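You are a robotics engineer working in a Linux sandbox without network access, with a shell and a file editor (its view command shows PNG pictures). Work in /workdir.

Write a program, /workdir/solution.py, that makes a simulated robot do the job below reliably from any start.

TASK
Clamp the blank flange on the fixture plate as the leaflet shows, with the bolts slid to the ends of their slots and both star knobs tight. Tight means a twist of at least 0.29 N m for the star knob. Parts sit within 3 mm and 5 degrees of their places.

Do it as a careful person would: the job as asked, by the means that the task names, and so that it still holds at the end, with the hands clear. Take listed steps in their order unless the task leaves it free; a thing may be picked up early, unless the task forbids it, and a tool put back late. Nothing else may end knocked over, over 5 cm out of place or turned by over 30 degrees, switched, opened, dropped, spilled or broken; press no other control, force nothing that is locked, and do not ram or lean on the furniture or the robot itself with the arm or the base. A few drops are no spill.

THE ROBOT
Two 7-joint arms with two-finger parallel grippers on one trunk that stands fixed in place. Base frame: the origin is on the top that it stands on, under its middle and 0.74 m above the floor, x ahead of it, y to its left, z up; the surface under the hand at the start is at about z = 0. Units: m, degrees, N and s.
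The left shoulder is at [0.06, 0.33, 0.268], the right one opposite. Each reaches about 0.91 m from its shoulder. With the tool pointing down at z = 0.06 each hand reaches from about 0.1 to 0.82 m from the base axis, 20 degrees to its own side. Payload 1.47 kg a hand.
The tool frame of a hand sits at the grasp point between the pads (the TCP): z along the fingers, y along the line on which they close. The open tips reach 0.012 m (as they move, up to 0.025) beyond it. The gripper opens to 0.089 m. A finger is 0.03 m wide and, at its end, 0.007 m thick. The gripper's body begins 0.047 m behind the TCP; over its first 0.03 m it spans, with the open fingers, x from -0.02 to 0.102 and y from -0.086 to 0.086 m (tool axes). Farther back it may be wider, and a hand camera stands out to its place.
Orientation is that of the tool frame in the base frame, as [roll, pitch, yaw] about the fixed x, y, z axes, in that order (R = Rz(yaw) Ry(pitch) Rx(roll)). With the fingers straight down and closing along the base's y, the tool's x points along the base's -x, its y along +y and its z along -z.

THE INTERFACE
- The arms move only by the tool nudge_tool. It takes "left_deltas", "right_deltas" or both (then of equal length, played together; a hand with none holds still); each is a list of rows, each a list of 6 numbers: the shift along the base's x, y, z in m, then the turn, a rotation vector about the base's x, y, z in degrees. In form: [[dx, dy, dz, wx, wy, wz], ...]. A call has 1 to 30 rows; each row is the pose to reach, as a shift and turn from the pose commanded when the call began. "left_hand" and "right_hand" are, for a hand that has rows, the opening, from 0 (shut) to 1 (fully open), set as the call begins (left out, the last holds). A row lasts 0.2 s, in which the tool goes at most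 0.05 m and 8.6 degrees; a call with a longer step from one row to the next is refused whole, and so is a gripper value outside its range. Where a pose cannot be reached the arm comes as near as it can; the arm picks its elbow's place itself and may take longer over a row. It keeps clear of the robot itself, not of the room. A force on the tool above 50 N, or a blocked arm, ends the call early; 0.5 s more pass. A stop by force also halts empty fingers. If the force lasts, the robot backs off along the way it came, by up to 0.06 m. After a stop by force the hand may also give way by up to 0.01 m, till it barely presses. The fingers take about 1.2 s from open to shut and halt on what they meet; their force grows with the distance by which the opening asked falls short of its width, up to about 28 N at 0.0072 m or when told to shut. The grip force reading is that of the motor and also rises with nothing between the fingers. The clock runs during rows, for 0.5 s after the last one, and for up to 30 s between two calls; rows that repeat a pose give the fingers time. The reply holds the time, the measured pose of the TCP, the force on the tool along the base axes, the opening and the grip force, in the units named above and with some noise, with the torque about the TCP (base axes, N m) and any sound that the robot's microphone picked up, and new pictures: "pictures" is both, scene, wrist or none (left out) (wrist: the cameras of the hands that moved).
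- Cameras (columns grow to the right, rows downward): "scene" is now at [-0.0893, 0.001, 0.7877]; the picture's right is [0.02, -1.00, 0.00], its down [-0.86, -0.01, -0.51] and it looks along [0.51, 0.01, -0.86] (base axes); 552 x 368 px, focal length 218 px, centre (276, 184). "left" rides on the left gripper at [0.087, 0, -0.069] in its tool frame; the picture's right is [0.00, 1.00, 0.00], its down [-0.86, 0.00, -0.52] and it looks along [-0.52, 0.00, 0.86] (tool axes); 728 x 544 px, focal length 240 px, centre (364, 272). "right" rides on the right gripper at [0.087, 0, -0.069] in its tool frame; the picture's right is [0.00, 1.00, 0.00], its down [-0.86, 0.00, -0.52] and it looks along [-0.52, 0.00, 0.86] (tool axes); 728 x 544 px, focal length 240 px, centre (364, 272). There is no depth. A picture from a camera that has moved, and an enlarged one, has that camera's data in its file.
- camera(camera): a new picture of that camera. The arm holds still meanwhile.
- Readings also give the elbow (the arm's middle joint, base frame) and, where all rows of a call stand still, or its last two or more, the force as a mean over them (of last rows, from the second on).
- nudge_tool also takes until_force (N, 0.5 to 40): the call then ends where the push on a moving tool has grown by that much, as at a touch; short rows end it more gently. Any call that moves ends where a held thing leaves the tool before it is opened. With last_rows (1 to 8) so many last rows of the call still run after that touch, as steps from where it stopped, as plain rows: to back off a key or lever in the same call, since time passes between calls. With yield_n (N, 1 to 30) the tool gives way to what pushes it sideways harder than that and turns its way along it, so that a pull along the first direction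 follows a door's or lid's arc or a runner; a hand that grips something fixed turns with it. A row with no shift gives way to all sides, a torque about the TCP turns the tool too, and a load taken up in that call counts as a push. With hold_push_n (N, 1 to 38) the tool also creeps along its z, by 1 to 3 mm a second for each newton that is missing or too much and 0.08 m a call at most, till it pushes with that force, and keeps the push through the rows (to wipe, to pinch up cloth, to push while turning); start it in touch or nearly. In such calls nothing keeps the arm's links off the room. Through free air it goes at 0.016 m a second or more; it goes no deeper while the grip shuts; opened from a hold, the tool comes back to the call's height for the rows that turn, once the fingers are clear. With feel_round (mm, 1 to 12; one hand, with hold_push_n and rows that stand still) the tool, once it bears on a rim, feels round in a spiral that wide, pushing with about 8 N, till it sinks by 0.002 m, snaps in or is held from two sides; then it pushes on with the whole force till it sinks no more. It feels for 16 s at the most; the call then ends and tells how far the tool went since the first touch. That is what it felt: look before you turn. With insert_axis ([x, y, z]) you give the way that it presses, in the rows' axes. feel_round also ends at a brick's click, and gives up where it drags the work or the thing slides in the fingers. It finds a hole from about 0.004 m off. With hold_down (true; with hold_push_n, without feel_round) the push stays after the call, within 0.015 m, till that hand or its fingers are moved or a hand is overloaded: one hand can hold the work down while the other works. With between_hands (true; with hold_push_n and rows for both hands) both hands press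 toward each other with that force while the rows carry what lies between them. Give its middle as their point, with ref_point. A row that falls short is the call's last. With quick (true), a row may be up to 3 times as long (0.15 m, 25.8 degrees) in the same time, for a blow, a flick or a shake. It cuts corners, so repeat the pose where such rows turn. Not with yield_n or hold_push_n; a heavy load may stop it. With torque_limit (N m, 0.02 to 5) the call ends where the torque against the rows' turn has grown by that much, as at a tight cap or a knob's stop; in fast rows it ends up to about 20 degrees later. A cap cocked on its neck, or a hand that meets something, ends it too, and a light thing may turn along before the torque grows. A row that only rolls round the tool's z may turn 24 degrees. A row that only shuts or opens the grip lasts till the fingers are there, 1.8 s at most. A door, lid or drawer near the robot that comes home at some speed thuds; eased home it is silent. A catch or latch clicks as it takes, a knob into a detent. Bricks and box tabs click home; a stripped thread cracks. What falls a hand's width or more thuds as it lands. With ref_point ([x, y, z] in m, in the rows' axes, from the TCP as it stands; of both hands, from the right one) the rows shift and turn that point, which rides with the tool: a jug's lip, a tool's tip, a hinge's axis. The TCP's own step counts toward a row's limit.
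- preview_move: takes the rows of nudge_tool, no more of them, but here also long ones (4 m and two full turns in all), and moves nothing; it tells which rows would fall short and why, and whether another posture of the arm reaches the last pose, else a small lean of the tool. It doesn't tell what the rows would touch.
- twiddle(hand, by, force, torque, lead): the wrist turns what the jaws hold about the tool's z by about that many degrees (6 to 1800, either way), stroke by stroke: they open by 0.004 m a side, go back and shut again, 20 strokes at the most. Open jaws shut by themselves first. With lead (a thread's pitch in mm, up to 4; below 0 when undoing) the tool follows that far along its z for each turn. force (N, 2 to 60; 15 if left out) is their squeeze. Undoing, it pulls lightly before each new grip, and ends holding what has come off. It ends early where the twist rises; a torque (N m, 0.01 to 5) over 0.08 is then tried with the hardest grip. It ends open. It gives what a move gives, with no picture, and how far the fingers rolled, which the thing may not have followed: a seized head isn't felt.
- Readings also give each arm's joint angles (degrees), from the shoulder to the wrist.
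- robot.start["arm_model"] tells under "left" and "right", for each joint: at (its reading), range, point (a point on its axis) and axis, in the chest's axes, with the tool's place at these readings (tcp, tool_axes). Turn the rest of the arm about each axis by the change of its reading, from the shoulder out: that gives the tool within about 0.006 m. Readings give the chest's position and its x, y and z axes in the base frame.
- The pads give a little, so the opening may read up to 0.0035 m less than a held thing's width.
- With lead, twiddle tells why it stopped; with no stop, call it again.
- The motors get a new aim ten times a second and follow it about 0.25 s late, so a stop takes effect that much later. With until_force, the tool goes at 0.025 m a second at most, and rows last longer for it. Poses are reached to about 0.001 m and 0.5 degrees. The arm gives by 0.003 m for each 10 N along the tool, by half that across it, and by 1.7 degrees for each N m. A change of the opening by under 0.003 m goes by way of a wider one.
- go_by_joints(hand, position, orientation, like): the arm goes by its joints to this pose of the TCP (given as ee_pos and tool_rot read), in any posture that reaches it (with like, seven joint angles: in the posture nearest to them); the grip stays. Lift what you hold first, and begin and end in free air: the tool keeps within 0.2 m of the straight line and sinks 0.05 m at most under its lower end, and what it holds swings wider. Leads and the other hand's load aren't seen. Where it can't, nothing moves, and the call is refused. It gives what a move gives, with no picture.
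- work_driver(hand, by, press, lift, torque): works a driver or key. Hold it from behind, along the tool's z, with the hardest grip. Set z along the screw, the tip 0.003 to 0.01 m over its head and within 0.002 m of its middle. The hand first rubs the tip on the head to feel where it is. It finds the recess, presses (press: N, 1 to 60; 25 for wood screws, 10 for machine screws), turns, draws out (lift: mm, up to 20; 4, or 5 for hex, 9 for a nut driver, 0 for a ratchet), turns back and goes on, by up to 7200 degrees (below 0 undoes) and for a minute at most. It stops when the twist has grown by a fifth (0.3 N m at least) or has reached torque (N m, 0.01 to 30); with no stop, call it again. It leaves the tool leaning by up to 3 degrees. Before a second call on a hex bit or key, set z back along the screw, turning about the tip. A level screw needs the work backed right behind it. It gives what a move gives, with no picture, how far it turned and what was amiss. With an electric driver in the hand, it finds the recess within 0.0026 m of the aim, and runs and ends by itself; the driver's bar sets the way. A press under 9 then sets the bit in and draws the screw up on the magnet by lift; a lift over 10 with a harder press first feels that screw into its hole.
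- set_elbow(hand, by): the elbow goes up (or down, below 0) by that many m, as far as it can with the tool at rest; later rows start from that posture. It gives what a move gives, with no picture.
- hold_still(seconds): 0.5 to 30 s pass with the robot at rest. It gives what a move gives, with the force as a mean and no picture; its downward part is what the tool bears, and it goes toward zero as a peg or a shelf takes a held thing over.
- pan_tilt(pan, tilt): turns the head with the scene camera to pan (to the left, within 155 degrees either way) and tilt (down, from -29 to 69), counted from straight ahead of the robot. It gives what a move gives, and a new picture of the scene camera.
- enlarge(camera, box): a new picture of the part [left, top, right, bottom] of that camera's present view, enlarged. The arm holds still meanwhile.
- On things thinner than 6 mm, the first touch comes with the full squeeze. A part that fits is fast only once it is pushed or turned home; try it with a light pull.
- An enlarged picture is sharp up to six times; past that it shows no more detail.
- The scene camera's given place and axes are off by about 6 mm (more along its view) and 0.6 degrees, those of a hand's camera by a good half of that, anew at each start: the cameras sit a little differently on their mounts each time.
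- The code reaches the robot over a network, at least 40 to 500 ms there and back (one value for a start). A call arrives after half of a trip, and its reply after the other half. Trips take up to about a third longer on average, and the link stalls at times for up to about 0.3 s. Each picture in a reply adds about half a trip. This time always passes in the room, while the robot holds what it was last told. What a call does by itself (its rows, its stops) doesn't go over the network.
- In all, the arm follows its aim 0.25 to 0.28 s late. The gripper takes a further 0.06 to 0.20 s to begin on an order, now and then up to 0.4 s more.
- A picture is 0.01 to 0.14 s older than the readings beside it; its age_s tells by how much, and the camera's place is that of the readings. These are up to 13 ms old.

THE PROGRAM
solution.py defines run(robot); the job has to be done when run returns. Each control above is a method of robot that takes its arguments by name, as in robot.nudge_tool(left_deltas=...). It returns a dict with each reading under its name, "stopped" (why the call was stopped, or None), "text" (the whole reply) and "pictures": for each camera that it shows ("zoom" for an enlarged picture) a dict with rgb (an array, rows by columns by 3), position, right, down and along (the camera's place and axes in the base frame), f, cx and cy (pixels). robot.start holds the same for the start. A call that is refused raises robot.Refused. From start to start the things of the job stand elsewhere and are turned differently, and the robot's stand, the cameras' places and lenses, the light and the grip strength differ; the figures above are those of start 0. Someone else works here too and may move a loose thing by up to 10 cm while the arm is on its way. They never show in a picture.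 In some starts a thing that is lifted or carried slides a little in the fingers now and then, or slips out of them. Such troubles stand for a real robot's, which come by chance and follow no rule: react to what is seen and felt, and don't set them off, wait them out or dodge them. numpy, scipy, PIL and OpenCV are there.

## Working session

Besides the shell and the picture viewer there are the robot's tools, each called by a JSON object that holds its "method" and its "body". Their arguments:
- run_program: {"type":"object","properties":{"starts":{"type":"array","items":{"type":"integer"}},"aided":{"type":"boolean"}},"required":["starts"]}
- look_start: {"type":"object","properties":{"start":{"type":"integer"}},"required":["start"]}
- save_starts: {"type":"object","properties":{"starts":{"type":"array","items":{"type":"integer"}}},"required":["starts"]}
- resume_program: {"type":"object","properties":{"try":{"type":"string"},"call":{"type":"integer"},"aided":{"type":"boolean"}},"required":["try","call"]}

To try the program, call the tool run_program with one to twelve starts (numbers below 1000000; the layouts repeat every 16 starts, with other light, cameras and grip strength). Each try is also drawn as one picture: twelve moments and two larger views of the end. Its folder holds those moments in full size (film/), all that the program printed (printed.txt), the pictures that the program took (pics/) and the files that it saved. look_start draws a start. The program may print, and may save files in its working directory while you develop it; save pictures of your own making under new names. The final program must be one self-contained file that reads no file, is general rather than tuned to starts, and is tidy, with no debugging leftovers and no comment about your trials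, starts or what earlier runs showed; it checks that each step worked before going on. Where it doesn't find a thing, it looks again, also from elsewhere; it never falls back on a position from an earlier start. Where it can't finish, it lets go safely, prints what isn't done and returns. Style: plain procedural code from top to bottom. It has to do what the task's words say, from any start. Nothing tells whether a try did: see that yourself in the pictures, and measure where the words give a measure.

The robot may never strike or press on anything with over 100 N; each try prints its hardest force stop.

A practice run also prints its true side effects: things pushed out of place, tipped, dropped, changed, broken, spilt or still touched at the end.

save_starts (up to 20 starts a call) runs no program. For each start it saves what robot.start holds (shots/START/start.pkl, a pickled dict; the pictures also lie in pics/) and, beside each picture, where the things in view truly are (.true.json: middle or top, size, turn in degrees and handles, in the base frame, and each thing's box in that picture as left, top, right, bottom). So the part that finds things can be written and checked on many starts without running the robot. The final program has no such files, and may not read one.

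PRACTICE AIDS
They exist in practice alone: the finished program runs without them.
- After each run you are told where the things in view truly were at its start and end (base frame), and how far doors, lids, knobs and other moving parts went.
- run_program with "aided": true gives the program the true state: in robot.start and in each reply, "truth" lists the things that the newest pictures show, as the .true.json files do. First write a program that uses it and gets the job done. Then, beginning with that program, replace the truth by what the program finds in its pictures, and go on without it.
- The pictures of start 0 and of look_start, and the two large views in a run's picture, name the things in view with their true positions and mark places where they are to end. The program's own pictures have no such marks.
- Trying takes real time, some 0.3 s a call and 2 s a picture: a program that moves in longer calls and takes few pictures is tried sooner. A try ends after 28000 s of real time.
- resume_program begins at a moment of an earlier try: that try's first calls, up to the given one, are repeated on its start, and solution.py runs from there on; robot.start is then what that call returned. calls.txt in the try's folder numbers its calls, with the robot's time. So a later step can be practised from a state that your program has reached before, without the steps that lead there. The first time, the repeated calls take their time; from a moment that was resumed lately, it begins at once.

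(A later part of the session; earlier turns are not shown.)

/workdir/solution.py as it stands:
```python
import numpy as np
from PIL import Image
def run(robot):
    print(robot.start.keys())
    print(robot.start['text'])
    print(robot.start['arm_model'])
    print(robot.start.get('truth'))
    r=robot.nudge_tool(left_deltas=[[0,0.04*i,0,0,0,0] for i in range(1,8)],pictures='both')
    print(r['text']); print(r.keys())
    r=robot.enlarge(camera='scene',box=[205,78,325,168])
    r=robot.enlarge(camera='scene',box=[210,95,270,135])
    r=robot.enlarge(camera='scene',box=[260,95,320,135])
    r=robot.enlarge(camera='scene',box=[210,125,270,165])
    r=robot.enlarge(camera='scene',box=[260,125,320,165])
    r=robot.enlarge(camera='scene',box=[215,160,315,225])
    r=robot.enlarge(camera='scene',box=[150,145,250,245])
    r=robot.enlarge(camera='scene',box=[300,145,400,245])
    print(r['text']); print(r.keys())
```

View /workdir/pics/leaf.png

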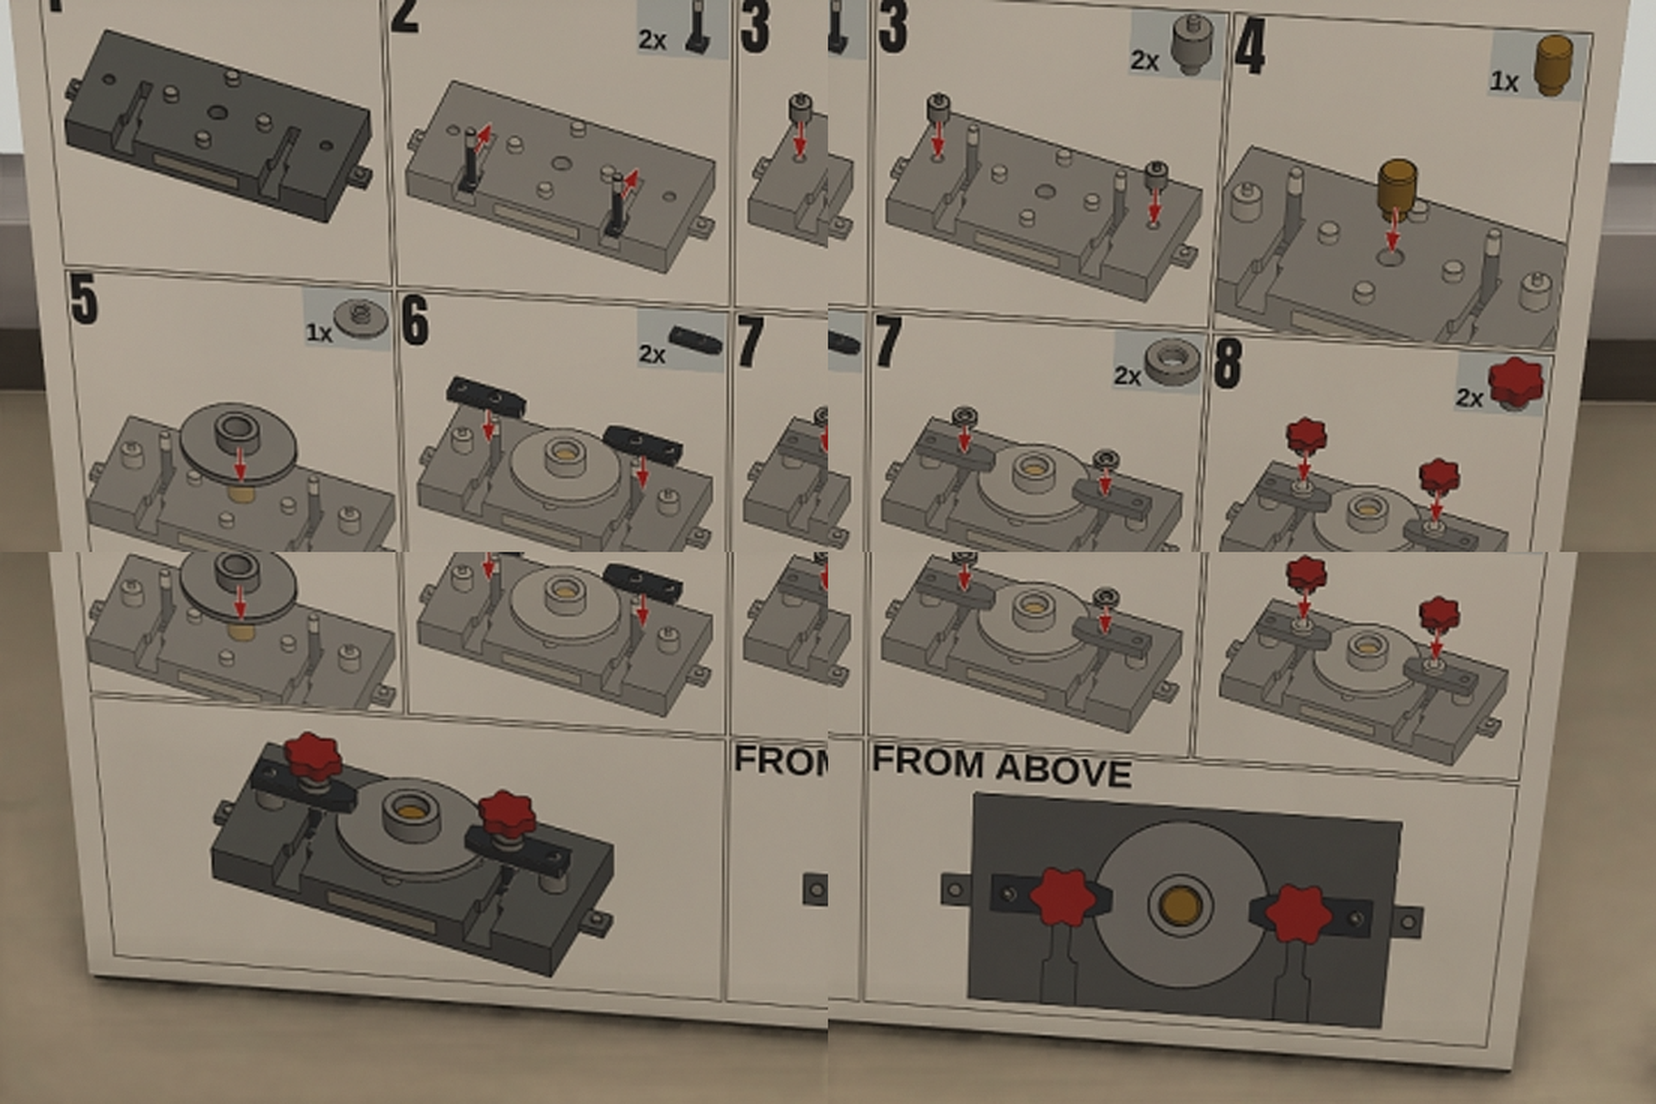

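View /workdir/pics/parts.png

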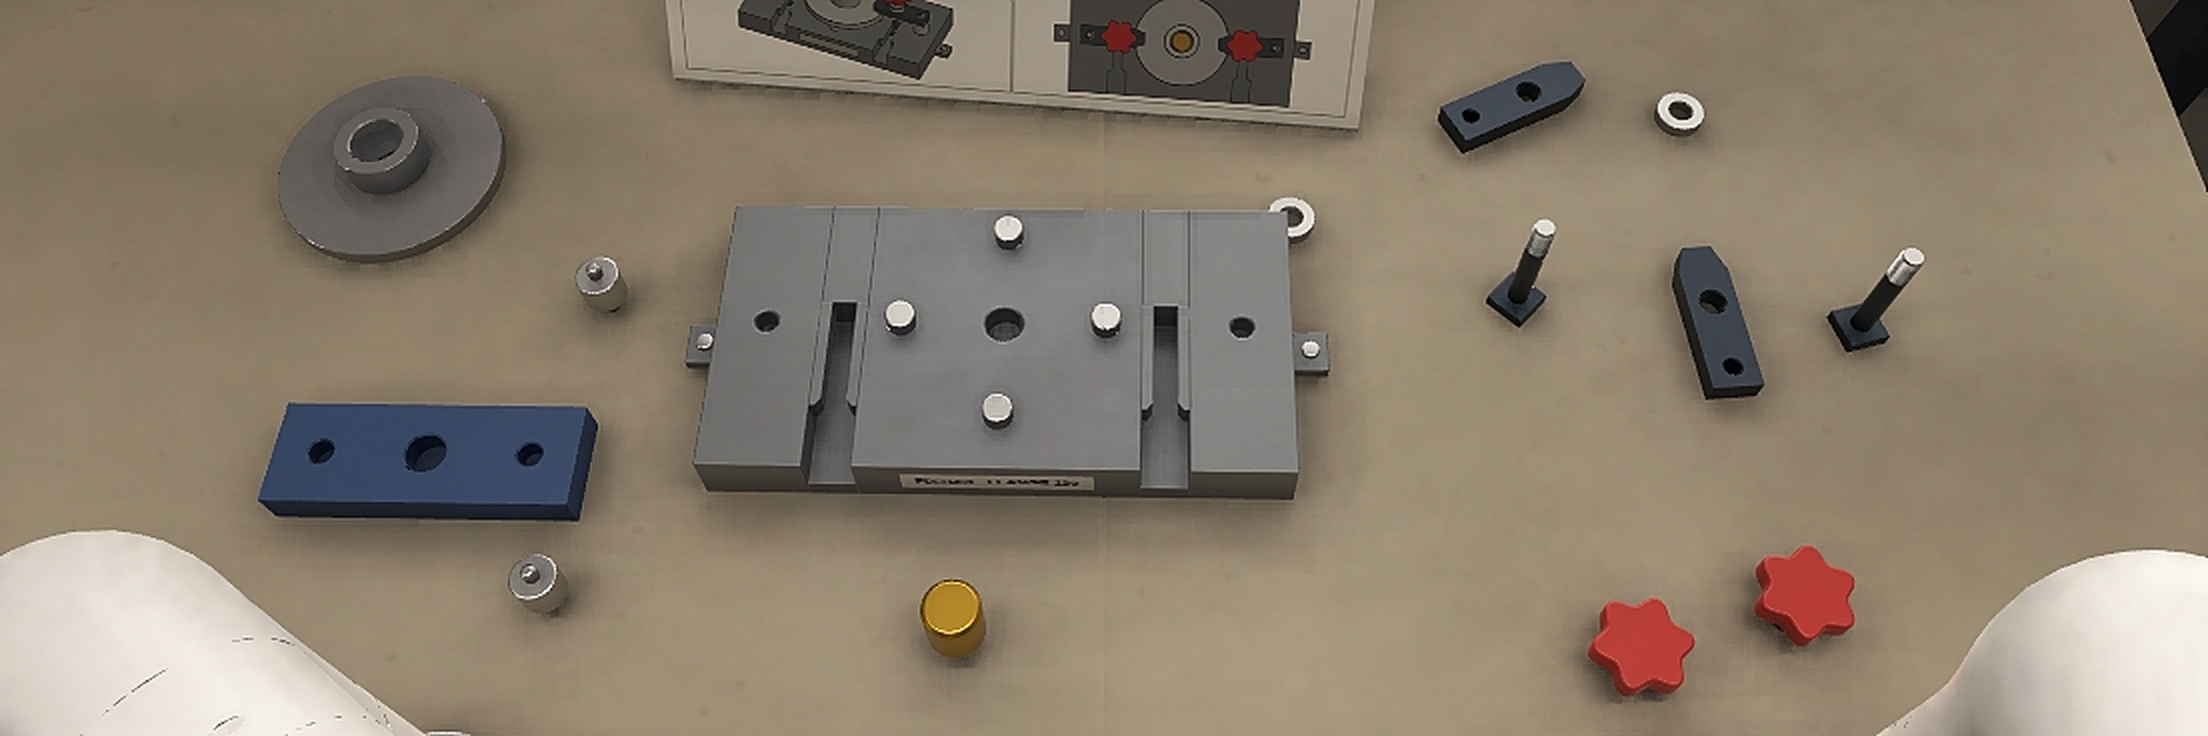

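View /workdir/pics/starts0.png

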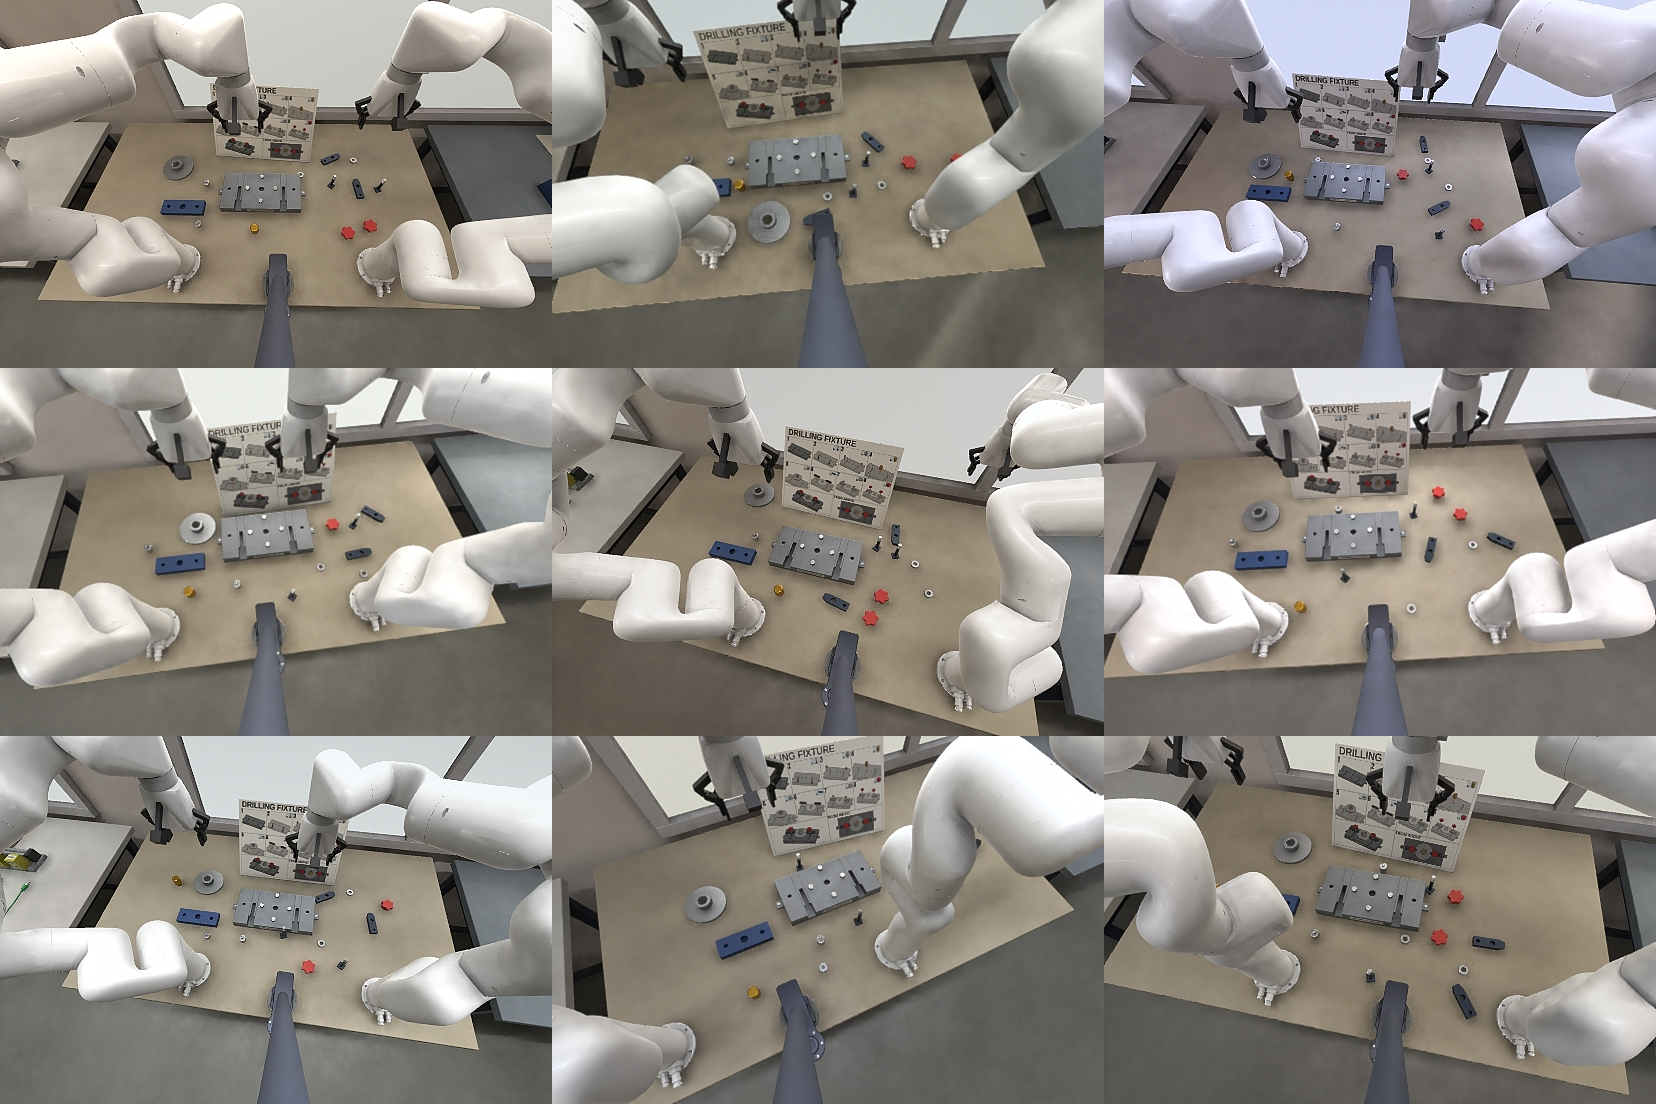

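View /workdir/pics/starts1.png

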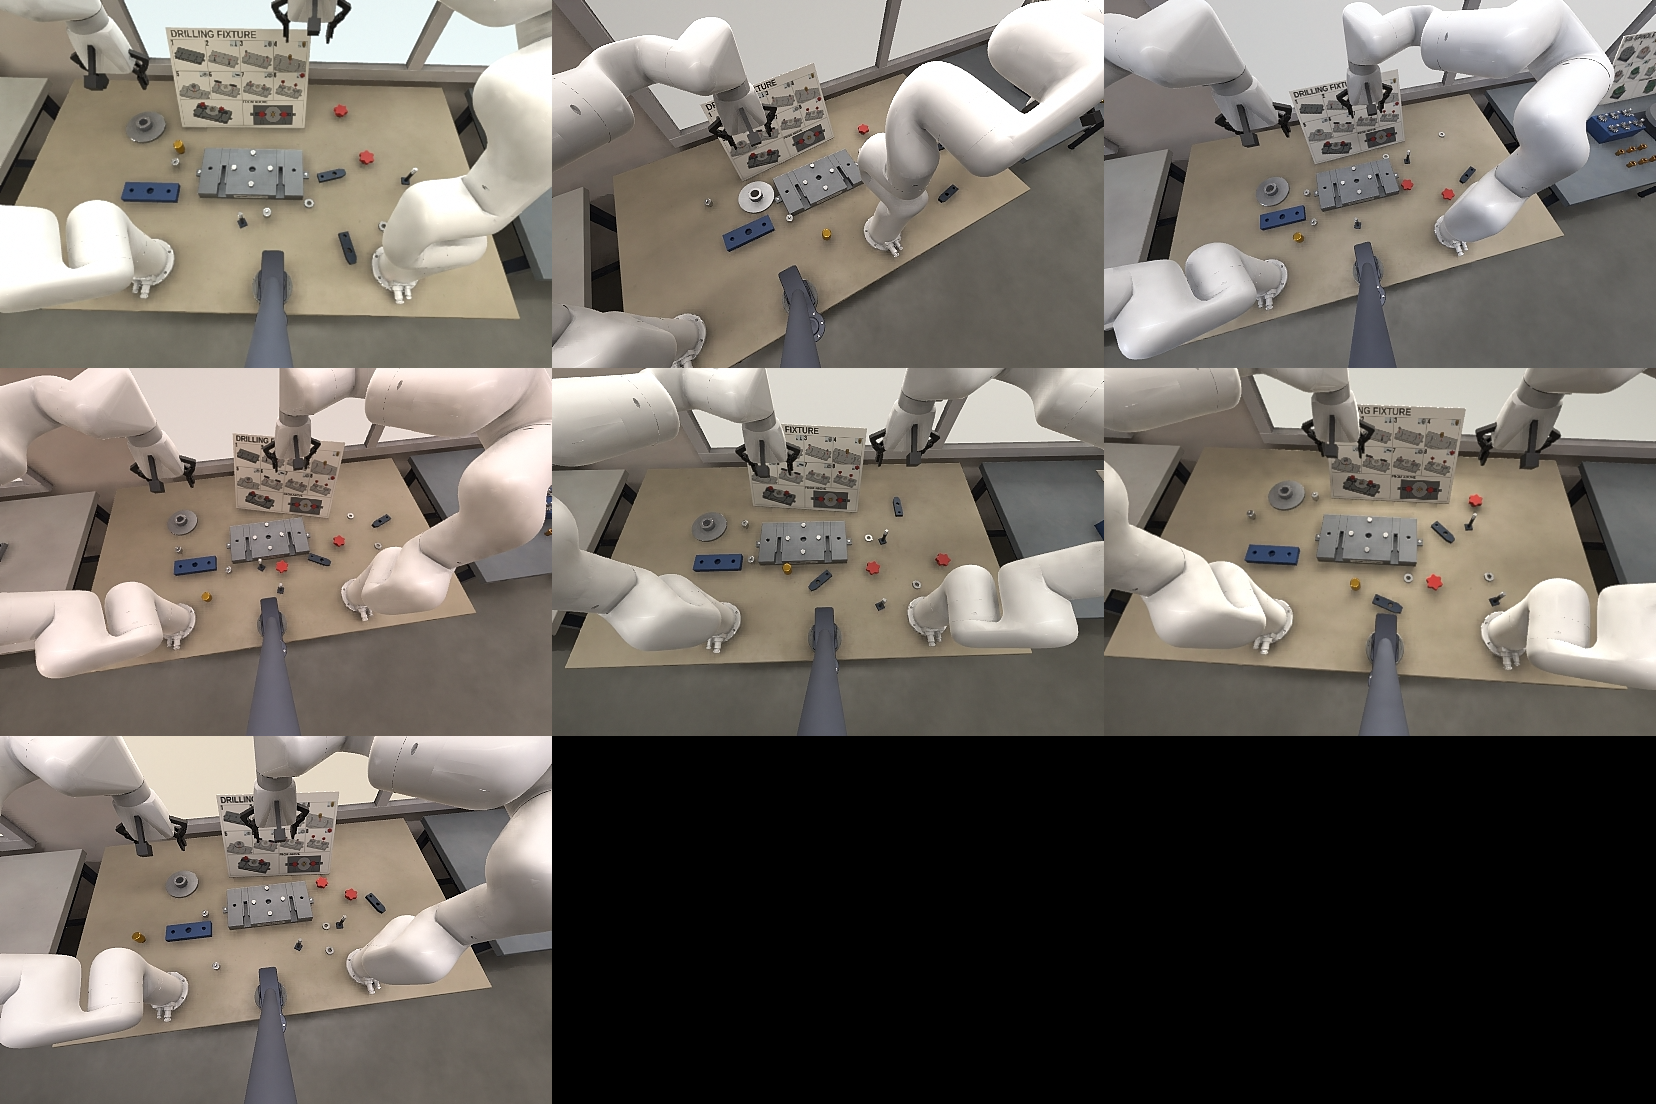

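```bash
cd /workdir; cat > stats.py <<'E'
import json,pickle,numpy as np
import cv2
S=700
img=np.full((4*420,4*520,3),255,np.uint8)
for k in range(16):
    th={}
    for c in ('scene','left','right'):
        for t in json.load(open(f'shots/{k}/pics/000_{c}.true.json'))['things']:
            th[(t['name'],tuple(t['centre']))]=t
    s=pickle.load(open(f'shots/{k}/start.pkl','rb'))
    print(k,len(th),s['left_tool_rot'],s['right_tool_rot'],s['left_joint angles'],s['right_joint angles'])
    print('   ',' '.join(f"{t['name'].split()[-1]}({t['centre'][0]:.2f},{t['centre'][1]:.2f}{'' if t['tilt']==0 else ' T%d'%t['tilt']})" for t in sorted(th.values(),key=lambda t:t['name'])), [ (t['yaw'],t['size']) for t in th.values() if t['name']=='leaflet'])
    if k<3: print({t['name']:(t['size'],t['foot_top_z']) for t in th.values()})
E
python3 stats.py; pip list 2>/dev/null; free -g
```

```text
0 14 [-180.0, 0.0, 180.0] [-180.0, 0.0, -180.0] [44.1, -17.7, -7.4, 118.0, -2.3, 79.5, -142.5] [82.6, -50.9, -48.5, 123.3, -35.7, 94.8, -136.3]
    flange(0.46,0.44) plug(0.18,0.09) strap(0.51,-0.23) strap(0.36,-0.32) post(0.37,0.30) post(0.19,0.30) leaflet(0.61,0.07) holder(0.27,0.37) bolt(0.36,-0.40) bolt(0.38,-0.21) knob(0.17,-0.25) knob(0.20,-0.33) washer(0.43,-0.09) washer(0.51,-0.33) [(-95.0, [0.42, 0.193, 0.265])]
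{'centring plug': ([0.03, 0.03, 0.046], [0.0, 0.046]), 'blank flange': ([0.13, 0.13, 0.032], [0.0, 0.032]), 'heel post': ([0.024, 0.024, 0.04], [0.0, 0.04]), 'slot bolt': ([0.024, 0.024, 0.078], [0.0, 0.078]), 'clamp strap': ([0.089, 0.028, 0.014], [0.0, 0.014]), 'thick washer': ([0.028, 0.028, 0.008], [0.0, 0.008]), 'star knob': ([0.05, 0.045, 0.03], [0.0, 0.03]), 'leaflet': ([0.42, 0.193, 0.265], [0.0, 0.265]), 'pin holder': ([0.16, 0.056, 0.022], [0.0, 0.022])}
1 14 [-180.0, 0.0, -180.0] [180.0, 0.0, -180.0] [-41.4, -36.6, 28.0, 130.0, 16.3, 83.6, 159.8] [27.1, 5.2, 10.6, 93.0, -1.0, 81.9, -142.2]
    flange(0.09,0.17) plug(0.21,0.25) strap(0.34,-0.19) strap(0.09,0.02) post(0.32,0.42) post(0.30,0.29) leaflet(0.56,0.11) holder(0.21,0.37) bolt(0.16,-0.10) bolt(0.26,-0.16) knob(0.24,-0.30) knob(0.24,-0.46) washer(0.16,-0.02) washer(0.18,-0.20) [(-86.0, [0.42, 0.193, 0.265])]
{'centring plug': ([0.03, 0.03, 0.046], [0.0, 0.046]), 'blank flange': ([0.13, 0.13, 0.032], [0.0, 0.032]), 'heel post': ([0.024, 0.024, 0.04], [0.0, 0.04]), 'slot bolt': ([0.024, 0.024, 0.078], [0.0, 0.078]), 'clamp strap': ([0.089, 0.028, 0.014], [0.0, 0.014]), 'thick washer': ([0.028, 0.028, 0.008], [0.0, 0.008]), 'star knob': ([0.05, 0.045, 0.03], [0.0, 0.03]), 'leaflet': ([0.42, 0.193, 0.265], [0.0, 0.265]), 'pin holder': ([0.16, 0.056, 0.022], [0.0, 0.022])}
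2 14 [180.0, 0.0, 180.0] [-180.0, 0.0, -180.0] [55.2, -47.8, -30.9, 128.0, -22.5, 95.0, -148.8] [31.0, 1.6, 3.7, 95.9, -0.1, 82.5, -145.3]
    flange(0.39,0.53) plug(0.34,0.40) strap(0.26,-0.20) strap(0.57,-0.15) post(0.14,0.18) post(0.43,0.31) leaflet(0.59,0.19) holder(0.27,0.47) bolt(0.43,-0.17) bolt(0.15,-0.19) knob(0.39,-0.06) knob(0.20,-0.33) washer(0.35,-0.24) washer(0.48,-0.16) [(-92.0, [0.42, 0.193, 0.265])]
{'centring plug': ([0.03, 0.03, 0.046], [0.0, 0.046]), 'blank flange': ([0.13, 0.13, 0.032], [0.0, 0.032]), 'heel post': ([0.024, 0.024, 0.04], [0.0, 0.04]), 'slot bolt': ([0.024, 0.024, 0.078], [0.0, 0.078]), 'clamp strap': ([0.089, 0.028, 0.014], [0.0, 0.014]), 'thick washer': ([0.028, 0.028, 0.008], [0.0, 0.008]), 'star knob': ([0.05, 0.045, 0.03], [0.0, 0.03]), 'leaflet': ([0.42, 0.193, 0.265], [0.0, 0.265]), 'pin holder': ([0.16, 0.056, 0.022], [0.0, 0.022])}
3 14 [-180.0, 0.0, 180.0] [-180.0, 0.0, -180.0] [54.0, -22.0, -17.0, 121.9, -6.4, 79.3, -140.6] [53.0, -22.8, -16.7, 125.2, -6.6, 76.8, -141.0]
    flange(0.40,0.21) plug(0.15,0.23) strap(0.38,-0.44) strap(0.23,-0.34) post(0.33,0.38) post(0.16,0.08) leaflet(0.54,-0.09) holder(0.27,0.27) bolt(0.11,-0.09) bolt(0.34,-0.35) knob(0.15,-0.43) knob(0.34,-0.27) washer(0.15,-0.34) washer(0.20,-0.20) [(-87.0, [0.42, 0.193, 0.265])]
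4 13 [180.0, 0.0, -180.0] [-180.0, 0.0, -180.0] [63.5, -54.4, -33.4, 126.8, -27.2, 101.3, -143.2] [36.5, 37.3, -52.1, 81.1, 29.5, 75.8, 163.0]
    flange(0.56,0.49) plug(0.16,0.25) strap(0.18,0.06) strap(0.50,-0.10) post(0.34,0.41) leaflet(0.61,0.16) holder(0.27,0.47) bolt(0.41,-0.11) bolt(0.42,-0.04) knob(0.15,-0.06) knob(0.23,-0.08) washer(0.39,-0.18) washer(0.29,-0.23) [(-92.0, [0.42, 0.193, 0.265])]
5 14 [180.0, 0.0, 180.0] [-180.0, 0.1, -180.0] [53.7, -27.2, -18.4, 126.6, -8.5, 79.6, -141.2] [82.4, -29.0, -48.5, 119.5, -21.6, 81.3, -138.8]
    flange(0.44,0.40) plug(0.10,0.23) strap(0.27,-0.18) strap(0.29,-0.42) post(0.33,0.47) post(0.44,0.12) leaflet(0.60,0.08) holder(0.27,0.37) bolt(0.41,-0.14) bolt(0.19,0.10) knob(0.49,-0.24) knob(0.40,-0.30) washer(0.08,-0.10) washer(0.28,-0.33) [(-91.0, [0.42, 0.193, 0.265])]
6 14 [-179.9, 0.0, -179.9] [180.0, 0.0, -180.0] [57.4, -49.9, -31.4, 126.7, -23.6, 98.0, -147.5] [37.2, -7.0, 4.2, 116.4, 0.5, 70.6, -138.8]
    flange(0.45,0.38) plug(0.42,0.51) strap(0.34,-0.32) strap(0.44,-0.13) post(0.20,0.17) post(0.19,0.31) leaflet(0.60,0.04) holder(0.27,0.37) bolt(0.15,-0.20) bolt(0.24,0.03) knob(0.42,-0.38) knob(0.12,-0.08) washer(0.48,-0.23) washer(0.23,-0.12) [(-90.0, [0.42, 0.193, 0.265])]
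7 14 [180.0, 0.0, 180.0] [180.0, 0.0, 180.0] [45.0, 8.1, 6.5, 85.7, -0.9, 86.3, -128.4] [-88.5, -14.3, -0.3, 127.0, -0.1, 67.2, 91.2]
    flange(0.44,0.15) plug(0.10,0.09) strap(0.28,-0.77) strap(0.33,-0.52) post(0.09,-0.11) post(0.17,-0.13) leaflet(0.60,-0.33) holder(0.27,0.07) bolt(0.45,-0.18) bolt(0.19,-0.27) knob(0.11,-0.47) knob(0.31,-0.66) washer(0.24,-0.45) washer(0.18,-0.61) [(-97.0, [0.42, 0.193, 0.265])]
8 14 [-180.0, 0.0, -179.9] [180.0, 0.0, 180.0] [-48.5, -18.8, 20.8, 118.4, 6.7, 79.3, 150.1] [44.8, 4.0, 4.2, 95.9, -0.3, 80.1, -131.0]
    flange(0.48,0.43) plug(0.26,0.58) strap(0.26,-0.24) strap(0.08,-0.18) post(0.45,0.11) post(0.18,0.25) leaflet(0.60,0.08) holder(0.27,0.42) bolt(0.09,0.07) bolt(0.40,-0.05) knob(0.24,-0.10) knob(0.38,-0.13) washer(0.22,-0.00) washer(0.17,-0.17) [(-94.0, [0.42, 0.193, 0.265])]
9 14 [-180.0, 0.0, 180.0] [-180.0, 0.0, 180.0] [65.6, -42.1, -54.2, 125.8, -33.2, 83.3, -155.8] [6.4, 12.1, 26.9, 82.7, -5.5, 86.5, -146.9]
    flange(0.51,0.45) plug(0.42,0.31) strap(0.11,-0.21) strap(0.34,-0.18) post(0.36,0.31) post(0.20,0.02) leaflet(0.62,0.11) holder(0.27,0.37) bolt(0.18,0.09) bolt(0.33,-0.41) knob(0.40,-0.29) knob(0.59,-0.22) washer(0.18,-0.32) washer(0.24,-0.10) [(-89.0, [0.42, 0.193, 0.265])]
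10 14 [180.0, 0.0, 180.0] [180.0, 0.0, -180.0] [44.3, 5.5, 5.7, 98.9, -0.6, 75.6, -129.8] [-79.2, -15.4, -8.3, 115.6, -2.2, 79.6, 93.2]
    flange(0.39,0.00) plug(0.13,-0.15) strap(0.26,-0.73) strap(0.07,-0.63) post(0.24,-0.07) post(0.43,0.16) leaflet(0.59,-0.17) holder(0.27,0.07) bolt(0.26,-0.45) bolt(0.15,-0.44) knob(0.44,-0.70) knob(0.48,-0.51) washer(0.39,-0.45) washer(0.36,-0.59) [(-85.0, [0.42, 0.193, 0.265])]
11 13 [180.0, 0.0, -180.0] [-180.0, 0.0, -180.0] [62.5, -32.3, -24.6, 122.6, -12.8, 87.4, -138.1] [30.0, -5.7, -0.4, 114.3, 0.0, 71.4, -150.3]
    flange(0.39,0.31) plug(0.17,0.21) strap(0.27,-0.49) post(0.34,0.17) post(0.21,0.16) leaflet(0.59,-0.07) holder(0.27,0.27) bolt(0.17,0.00) bolt(0.40,-0.27) knob(0.28,-0.23) knob(0.20,-0.37) washer(0.50,-0.47) washer(0.44,-0.18) [(-86.0, [0.42, 0.193, 0.265])]
12 14 [180.0, 0.0, -180.0] [180.0, 0.0, -180.0] [68.2, -33.7, -39.8, 126.0, -21.0, 81.7, -143.3] [50.7, -9.1, -21.3, 115.6, -3.4, 72.9, -149.4]
    flange(0.49,0.34) plug(0.13,0.22) strap(0.22,-0.22) strap(0.36,-0.53) post(0.22,0.14) post(0.34,0.34) leaflet(0.56,-0.13) holder(0.27,0.27) bolt(0.22,0.01) bolt(0.12,-0.05) knob(0.21,-0.07) knob(0.28,-0.31) washer(0.41,-0.41) washer(0.25,-0.47) [(-106.0, [0.42, 0.193, 0.265])]
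13 14 [-180.0, 0.0, 180.0] [180.0, 0.0, 180.0] [40.1, -9.8, -12.6, 120.4, -2.3, 69.2, -151.4] [79.7, -32.9, -46.1, 120.5, -23.2, 84.2, -138.9]
    flange(0.42,0.43) plug(0.23,0.12) strap(0.19,0.01) strap(0.50,-0.30) post(0.27,0.25) post(0.42,0.29) leaflet(0.59,0.06) holder(0.27,0.37) bolt(0.10,-0.18) bolt(0.34,-0.22) knob(0.23,-0.17) knob(0.25,-0.42) washer(0.35,-0.17) washer(0.17,-0.32) [(-96.0, [0.42, 0.193, 0.265])]
14 14 [180.0, 0.0, -180.0] [-180.0, 0.0, 180.0] [51.6, -10.3, -22.7, 117.9, -4.2, 71.6, -149.5] [74.0, -41.6, -41.9, 124.9, -26.4, 88.7, -139.3]
    flange(0.51,0.38) plug(0.17,0.10) strap(0.38,-0.17) strap(0.13,-0.00) post(0.41,0.47) post(0.49,0.27) leaflet(0.60,0.01) holder(0.27,0.37) bolt(0.41,-0.26) bolt(0.15,-0.32) knob(0.20,-0.14) knob(0.51,-0.29) washer(0.21,-0.06) washer(0.23,-0.31) [(-90.0, [0.42, 0.193, 0.265])]
15 13 [180.0, 0.1, 180.0] [-180.0, 0.0, -180.0] [80.9, -44.4, -47.2, 127.7, -31.0, 86.5, -134.6] [37.6, -11.3, 1.4, 114.9, 0.3, 76.4, -141.0]
    flange(0.48,0.31) plug(0.26,0.44) strap(0.29,-0.44) post(0.32,0.21) post(0.12,0.17) leaflet(0.57,-0.10) holder(0.27,0.27) bolt(0.16,-0.12) bolt(0.22,-0.28) knob(0.41,-0.25) knob(0.34,-0.35) washer(0.13,-0.22) washer(0.23,-0.23) [(-95.0, [0.42, 0.193, 0.265])]
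               total        used        free      shared  buff/cache   available
Mem:               3           0           3           0           0           3
Swap:              0           0           0
```

{"method": "look_start", "body": {"start": 1}}

```text
time: 0.0
left_ee_pos: [0.379, 0.3471, 0.3197]
left_tool_rot: [-180.0, 0.0, -180.0]
left_contact_force: [-0.5, 0.1, 0.0]
left_moment: [-0.04, 0.01, 0.01]
left_gripper_width: 0.089
left_gripper_force: 0.1
left_joint angles: [-41.4, -36.6, 28.0, 130.0, 16.3, 83.6, 159.8]
left_elbow: [-0.0258, 0.2198, 0.5325]
right_ee_pos: [0.4621, -0.0255, 0.3367]
right_tool_rot: [180.0, 0.0, -180.0]
right_contact_force: [-0.3, -0.5, 0.7]
right_moment: [0.01, 0.01, -0.03]
right_gripper_width: 0.0886
right_gripper_force: 0.1
right_joint angles: [27.1, 5.2, 10.6, 93.0, -1.0, 81.9, -142.2]
right_elbow: [0.1236, -0.2858, 0.556]
chest position: [0.0001, -0.0, 0.2679]
chest axes: [[1.0, 0.0004, 0.0], [-0.0004, 1.0, 0.0], [0.0, 0.0, 1.0]]
head pan, tilt: [-5.2, 68.0]
pictures: runs/003_start1/pics/000_scene.png, runs/003_start1/pics/000_right.png, runs/003_start1/pics/000_left.png
```

View /workdir/runs/003_start1/pics/000_right.png

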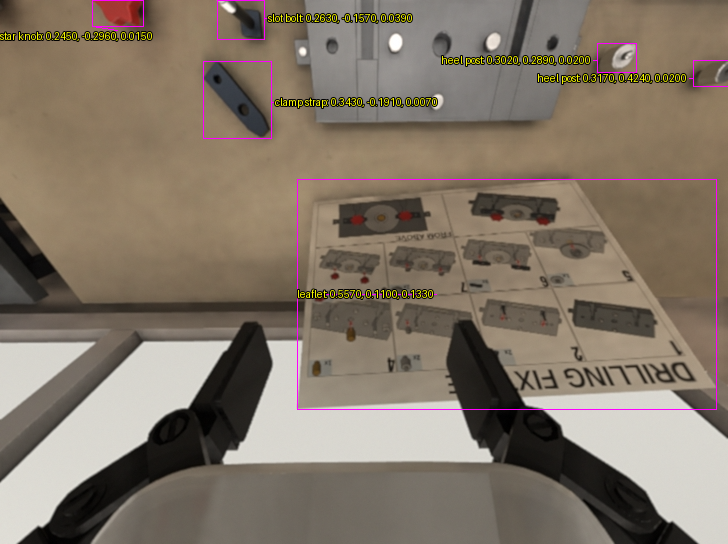

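```bash
cd /workdir; python3 -c "
import numpy,scipy,cv2,PIL;print(numpy.__version__,scipy.__version__,cv2.__version__,PIL.__version__)
import importlib
for m in ('matplotlib','numba','sklearn','torch','mujoco'):
    try: importlib.import_module(m); print(m,'ok')
    except Exception as e: print(m,'no')
"; which gcc g++; cat runs/003_start1/pics/*.json | head -c 1500; ls runs/003_start1/pics; df -h .
```

```text
2.3.5 1.16.1 4.12.0 12.3.0
matplotlib no
numba no
sklearn no
torch no
mujoco ok
{"position": [0.2909, 0.3469, 0.3883], "right": [-0.0016, 1.0, -0.0021], "down": [0.8558, 0.0025, 0.5172], "along": [0.5172, -0.001, -0.8558], "f": 240.1, "cx": 364.0, "cy": 272.0, "age_s": 0.031}{"position": [0.3755, -0.0252, 0.4057], "right": [-0.0016, 1.0, -0.002], "down": [0.8558, 0.0024, 0.5172], "along": [0.5172, -0.0009, -0.8558], "f": 240.1, "cx": 364.0, "cy": 272.0, "age_s": 0.05}{"position": [-0.1012, -0.0054, 0.7774], "right": [-0.0908, -0.9959, 0.0], "down": [-0.9235, 0.0842, -0.3742], "along": [0.3727, -0.034, -0.9273], "f": 252.6, "cx": 276.0, "cy": 184.0, "age_s": 0.037}000_left.json
000_left.png
000_right.json
000_right.png
000_scene.json
000_scene.png
Filesystem      Size  Used Avail Use% Mounted on
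/dev/vda        252G  1.4G   80G   2% /which: no gcc in (/usr/local/sbin:/usr/local/bin:/usr/sbin:/usr/bin:/sbin:/bin)
which: no g++ in (/usr/local/sbin:/usr/local/bin:/usr/sbin:/usr/bin:/sbin:/bin)
```

```bash
cd /workdir; cat > base.py <<'E'
import numpy as np, pickle
from scipy.spatial.transform import Rotation as Rot
ST={}
def upd(r):
    ST.update({k:v for k,v in r.items() if k!='pictures'}); return r
def pose(h):
    return np.array(ST[h+'_ee_pos']),Rot.from_euler('xyz',ST[h+'_tool_rot'],degrees=True).as_matrix()
def down(yaw,tilt=0):
    return Rot.from_euler('z',yaw,degrees=True).as_matrix()@np.diag([1.,-1,-1])@Rot.from_euler('y',tilt,degrees=True).as_matrix()
def move(robot,h,p,R=None,step=0.04,**kw):
    p0,R0=pose(h)
    d=np.array(p)-p0
    w=np.zeros(3) if R is None else Rot.from_matrix(R@R0.T).as_rotvec(degrees=True)
    n=int(max(1,np.ceil(max(np.linalg.norm(d)/step,np.linalg.norm(w)/8))))
    rows=[list(map(float,np.r_[d,w]*(i+1)/n)) for i in range(n)]
    if n<30: rows.append(rows[-1])
    r=upd(robot.nudge_tool(**{h+'_deltas':rows},**kw))
    p1,R1=pose(h)
    print(h,'err',np.round((p1-p)*1000,1),None if R is None else np.round(Rot.from_matrix(R1@R.T).as_rotvec(degrees=True),2),r['stopped'],r[h+'_joint angles'])
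    return r
E
cat base.py - > solution.py <<'E'
def run(robot):
    upd(robot.start)
    move(robot,'left',[0.35,0.45,0.33],down(150))
    h='right'
    move(robot,h,[0.33,0.0,0.25],down(150))
    for yaw,p in ((150,[0.33,0.05,0.17]),(90,[0.33,0.03,0.17]),(0,[0.29,0.06,0.17]),(-90,[0.33,0.09,0.17]),(0,[0.29,0.06,0.10]),(0,[0.27,-0.03,0.09]),(90,[0.33,-0.03,0.09])):
        move(robot,h,p,down(yaw)); move(robot,h,p,down(yaw))
        r=robot.camera(camera=h)
        r=robot.enlarge(camera=h,box=[182,100,546,372])
    print(r['text'])
    move(robot,h,[0.33,-0.1,0.17],down(90))
    for p,yaws in (([0.377,-0.215,0.10],(90,0)),([0.363,-0.321,0.075],(0,)),([0.509,-0.327,0.06],(0,)),([0.22,-0.26,0.07],(-20,))):
        move(robot,h,[p[0],p[1],0.17])
        for y in yaws:
            move(robot,h,p,down(y)); move(robot,h,p,down(y))
            r=robot.camera(camera=h)
            r=robot.enlarge(camera=h,box=[243,200,485,381])
        move(robot,h,[p[0],p[1],0.17])
    h='left'
    for p,yaws in (([0.369,0.296,0.075],(90,0)),([0.459,0.442,0.10],(0,)),([0.177,0.086,0.08],(0,))):
        move(robot,h,[p[0],p[1],0.17])
        for y in yaws:
            move(robot,h,p,down(y)); move(robot,h,p,down(y))
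            r=robot.camera(camera=h)
            r=robot.enlarge(camera=h,box=[243,200,485,381])
        move(robot,h,[p[0],p[1],0.17])
E
```

```text
(no output)
```

{"method": "run_program", "body": {"starts": [0]}}

```text
start 0: the program ran to its end; ended at 82 s after 81 calls; force stops 0; side effects: none; picture: runs/004_start0/film.png
truly, at the start (base frame, m): centring plug middle [0.177, 0.086, 0.023], turned 138.0 degrees; blank flange middle [0.459, 0.442, 0.016], turned 14.0 degrees; heel post middle [0.369, 0.296, 0.02], turned -12.0 degrees; slot bolt middle [0.362, -0.402, 0.039], turned -164.0 degrees; clamp strap middle [0.513, -0.228, 0.007], turned 117.0 degrees; thick washer middle [0.429, -0.09, 0.004], turned -49.0 degrees; heel post middle [0.194, 0.296, 0.02], turned -94.0 degrees; slot bolt middle [0.377, -0.215, 0.039], turned 136.0 degrees; clamp strap middle [0.363, -0.321, 0.007], turned -175.0 degrees; thick washer middle [0.509, -0.327, 0.004], turned 34.0 degrees; star knob middle [0.17, -0.248, 0.015], turned 35.0 degrees; star knob middle [0.198, -0.332, 0.015], turned -132.0 degrees; leaflet middle [0.607, 0.069, 0.133], turned -95.0 degrees; pin holder middle [0.265, 0.37, 0.011], turned -90.0 degrees
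truly, at the end (base frame, m): centring plug middle [0.177, 0.086, 0.023], turned 138.0 degrees; blank flange middle [0.459, 0.442, 0.016], turned 14.0 degrees; heel post middle [0.369, 0.296, 0.02], turned -12.0 degrees; slot bolt middle [0.362, -0.402, 0.039], turned -164.0 degrees; clamp strap middle [0.513, -0.228, 0.007], turned 117.0 degrees; thick washer middle [0.429, -0.09, 0.004], turned -49.0 degrees; heel post middle [0.194, 0.296, 0.02], turned -94.0 degrees; slot bolt middle [0.377, -0.215, 0.039], turned 136.0 degrees; clamp strap middle [0.363, -0.321, 0.007], turned -175.0 degrees; star knob middle [0.17, -0.248, 0.015], turned 35.0 degrees; star knob middle [0.198, -0.332, 0.015], turned -132.0 degrees; pin holder middle [0.265, 0.37, 0.011], turned -90.0 degrees; leaflet middle [0.607, 0.069, 0.133], turned -95.0 degrees
 [55.4, -26.0, -34.0, 147.7, -17.4, 55.5, 34.1]
right err [ 0.   2.1 -3.4] None None [44.0, -37.6, -40.1, 153.4, -27.1, 59.9, 24.5]
right err [ 0.2 -3.3 -2.4] [-0.1 -0.1 -0.3] None [47.8, -22.0, -51.7, 160.7, -29.4, 37.0, 22.8]
right err [-0.8 -1.   1. ] [0.1 0.2 0.1] None [47.9, -22.8, -51.2, 160.4, -29.0, 38.3, 22.5]
right err [-1.8  1.2  3.1] None None [44.0, -38.6, -39.7, 152.8, -26.7, 61.7, 24.4]
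right err [ 0.9 -0.1  0.6] None None [61.4, 0.7, -61.3, 126.4, 0.9, 53.5, -0.4]
right err [ 0.9 -2.5 -1.5] [0.1 0.1 0.1] None [51.7, 20.5, -51.4, 131.5, 26.2, 38.5, -19.0]
right err [0.8 1.2 0.5] [0.1 0.1 0.1] None [52.4, 20.1, -51.6, 131.6, 25.7, 38.6, -18.3]
right err [0.2 1.6 3.1] None None [63.0, -0.3, -62.4, 126.6, -0.3, 53.5, 0.7]
right err [ 2.6 -2.4 -3. ] None None [44.8, -71.4, -20.5, 172.0, -20.0, 78.7, 42.2]
right err [-1.   3.6  0. ] [ 0.2   0.25 -0.1 ] None [62.6, -78.1, -61.1, 180.9, -61.0, 77.5, 83.5]
right err [-1.3  1.  -0.7] [-0.23 -0.34 -0.  ] None [63.1, -81.2, -62.5, 181.2, -63.0, 80.7, 84.2]
right err [-2.2 -1.5  1. ] None None [73.0, -87.1, -38.4, 169.1, -39.0, 95.7, 86.3]
left err [-1.2 -4.1  0.4] None None [91.7, -84.3, -61.9, 146.2, -63.0, 100.4, -148.2]
left err [-1.6 -1.9 41.5] [-0.07 -0.12 27.5 ] None [101.1, -115.8, -65.1, 149.5, -82.7, 124.5, -175.5]
left err [-1.4 -2.8 41.3] [ 0.12 -0.07 27.1 ] None [101.4, -115.5, -65.1, 149.5, -82.6, 124.4, -175.5]
left err [-1.8 -3.3 41.3] [ 4.00e-02 -1.60e-01  1.17e+02] None [101.4, -115.5, -65.1, 149.5, -82.6, 124.4, -175.5]
left err [-2.6 -4.3 41.1] [  0.88  -0.4  116.6 ] None [102.1, -114.9, -65.1, 149.1, -82.1, 124.6, -175.3]
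left err [-0.7 -1.4  0.8] None None [103.5, -103.0, -57.7, 144.1, -70.5, 120.0, -174.5]
left err [ -77.8 -124.6    0. ] None None [110.0, -115.7, -52.0, 141.4, -76.6, 133.7, -175.3]
left err [ -77.5 -124.2   70.7] [  0.77  -0.34 116.4 ] None [110.1, -115.4, -51.9, 141.3, -76.6, 133.8, -175.7]
left err [ -78.3 -124.8   71.1] [  0.77  -0.34 116.4 ] None [110.2, -115.3, -51.9, 141.4, -76.4, 133.8, -175.5]
left err [ -77.  -123.8    1.9] None None [111.0, -115.6, -51.4, 141.0, -76.7, 134.7, -175.4]
left err [ 2.6 -1.2  1.1] None None [142.3, -83.9, -58.4, 151.6, -58.1, 99.7, -125.3]
left err [-2.2 -0.9 44.9] [ 0.8 -0.4 56.3] None [155.5, -115.8, -62.6, 154.6, -76.1, 125.5, -175.4]
left err [-3.4 -0.8 44.7] [ 0.76 -0.54 55.9 ] None [155.7, -115.6, -62.6, 154.7, -76.1, 125.4, -175.6]
left err [-0.6 -0.9 -1.1] None None [156.3, -104.7, -55.8, 150.4, -66.0, 120.0, -175.5]
```

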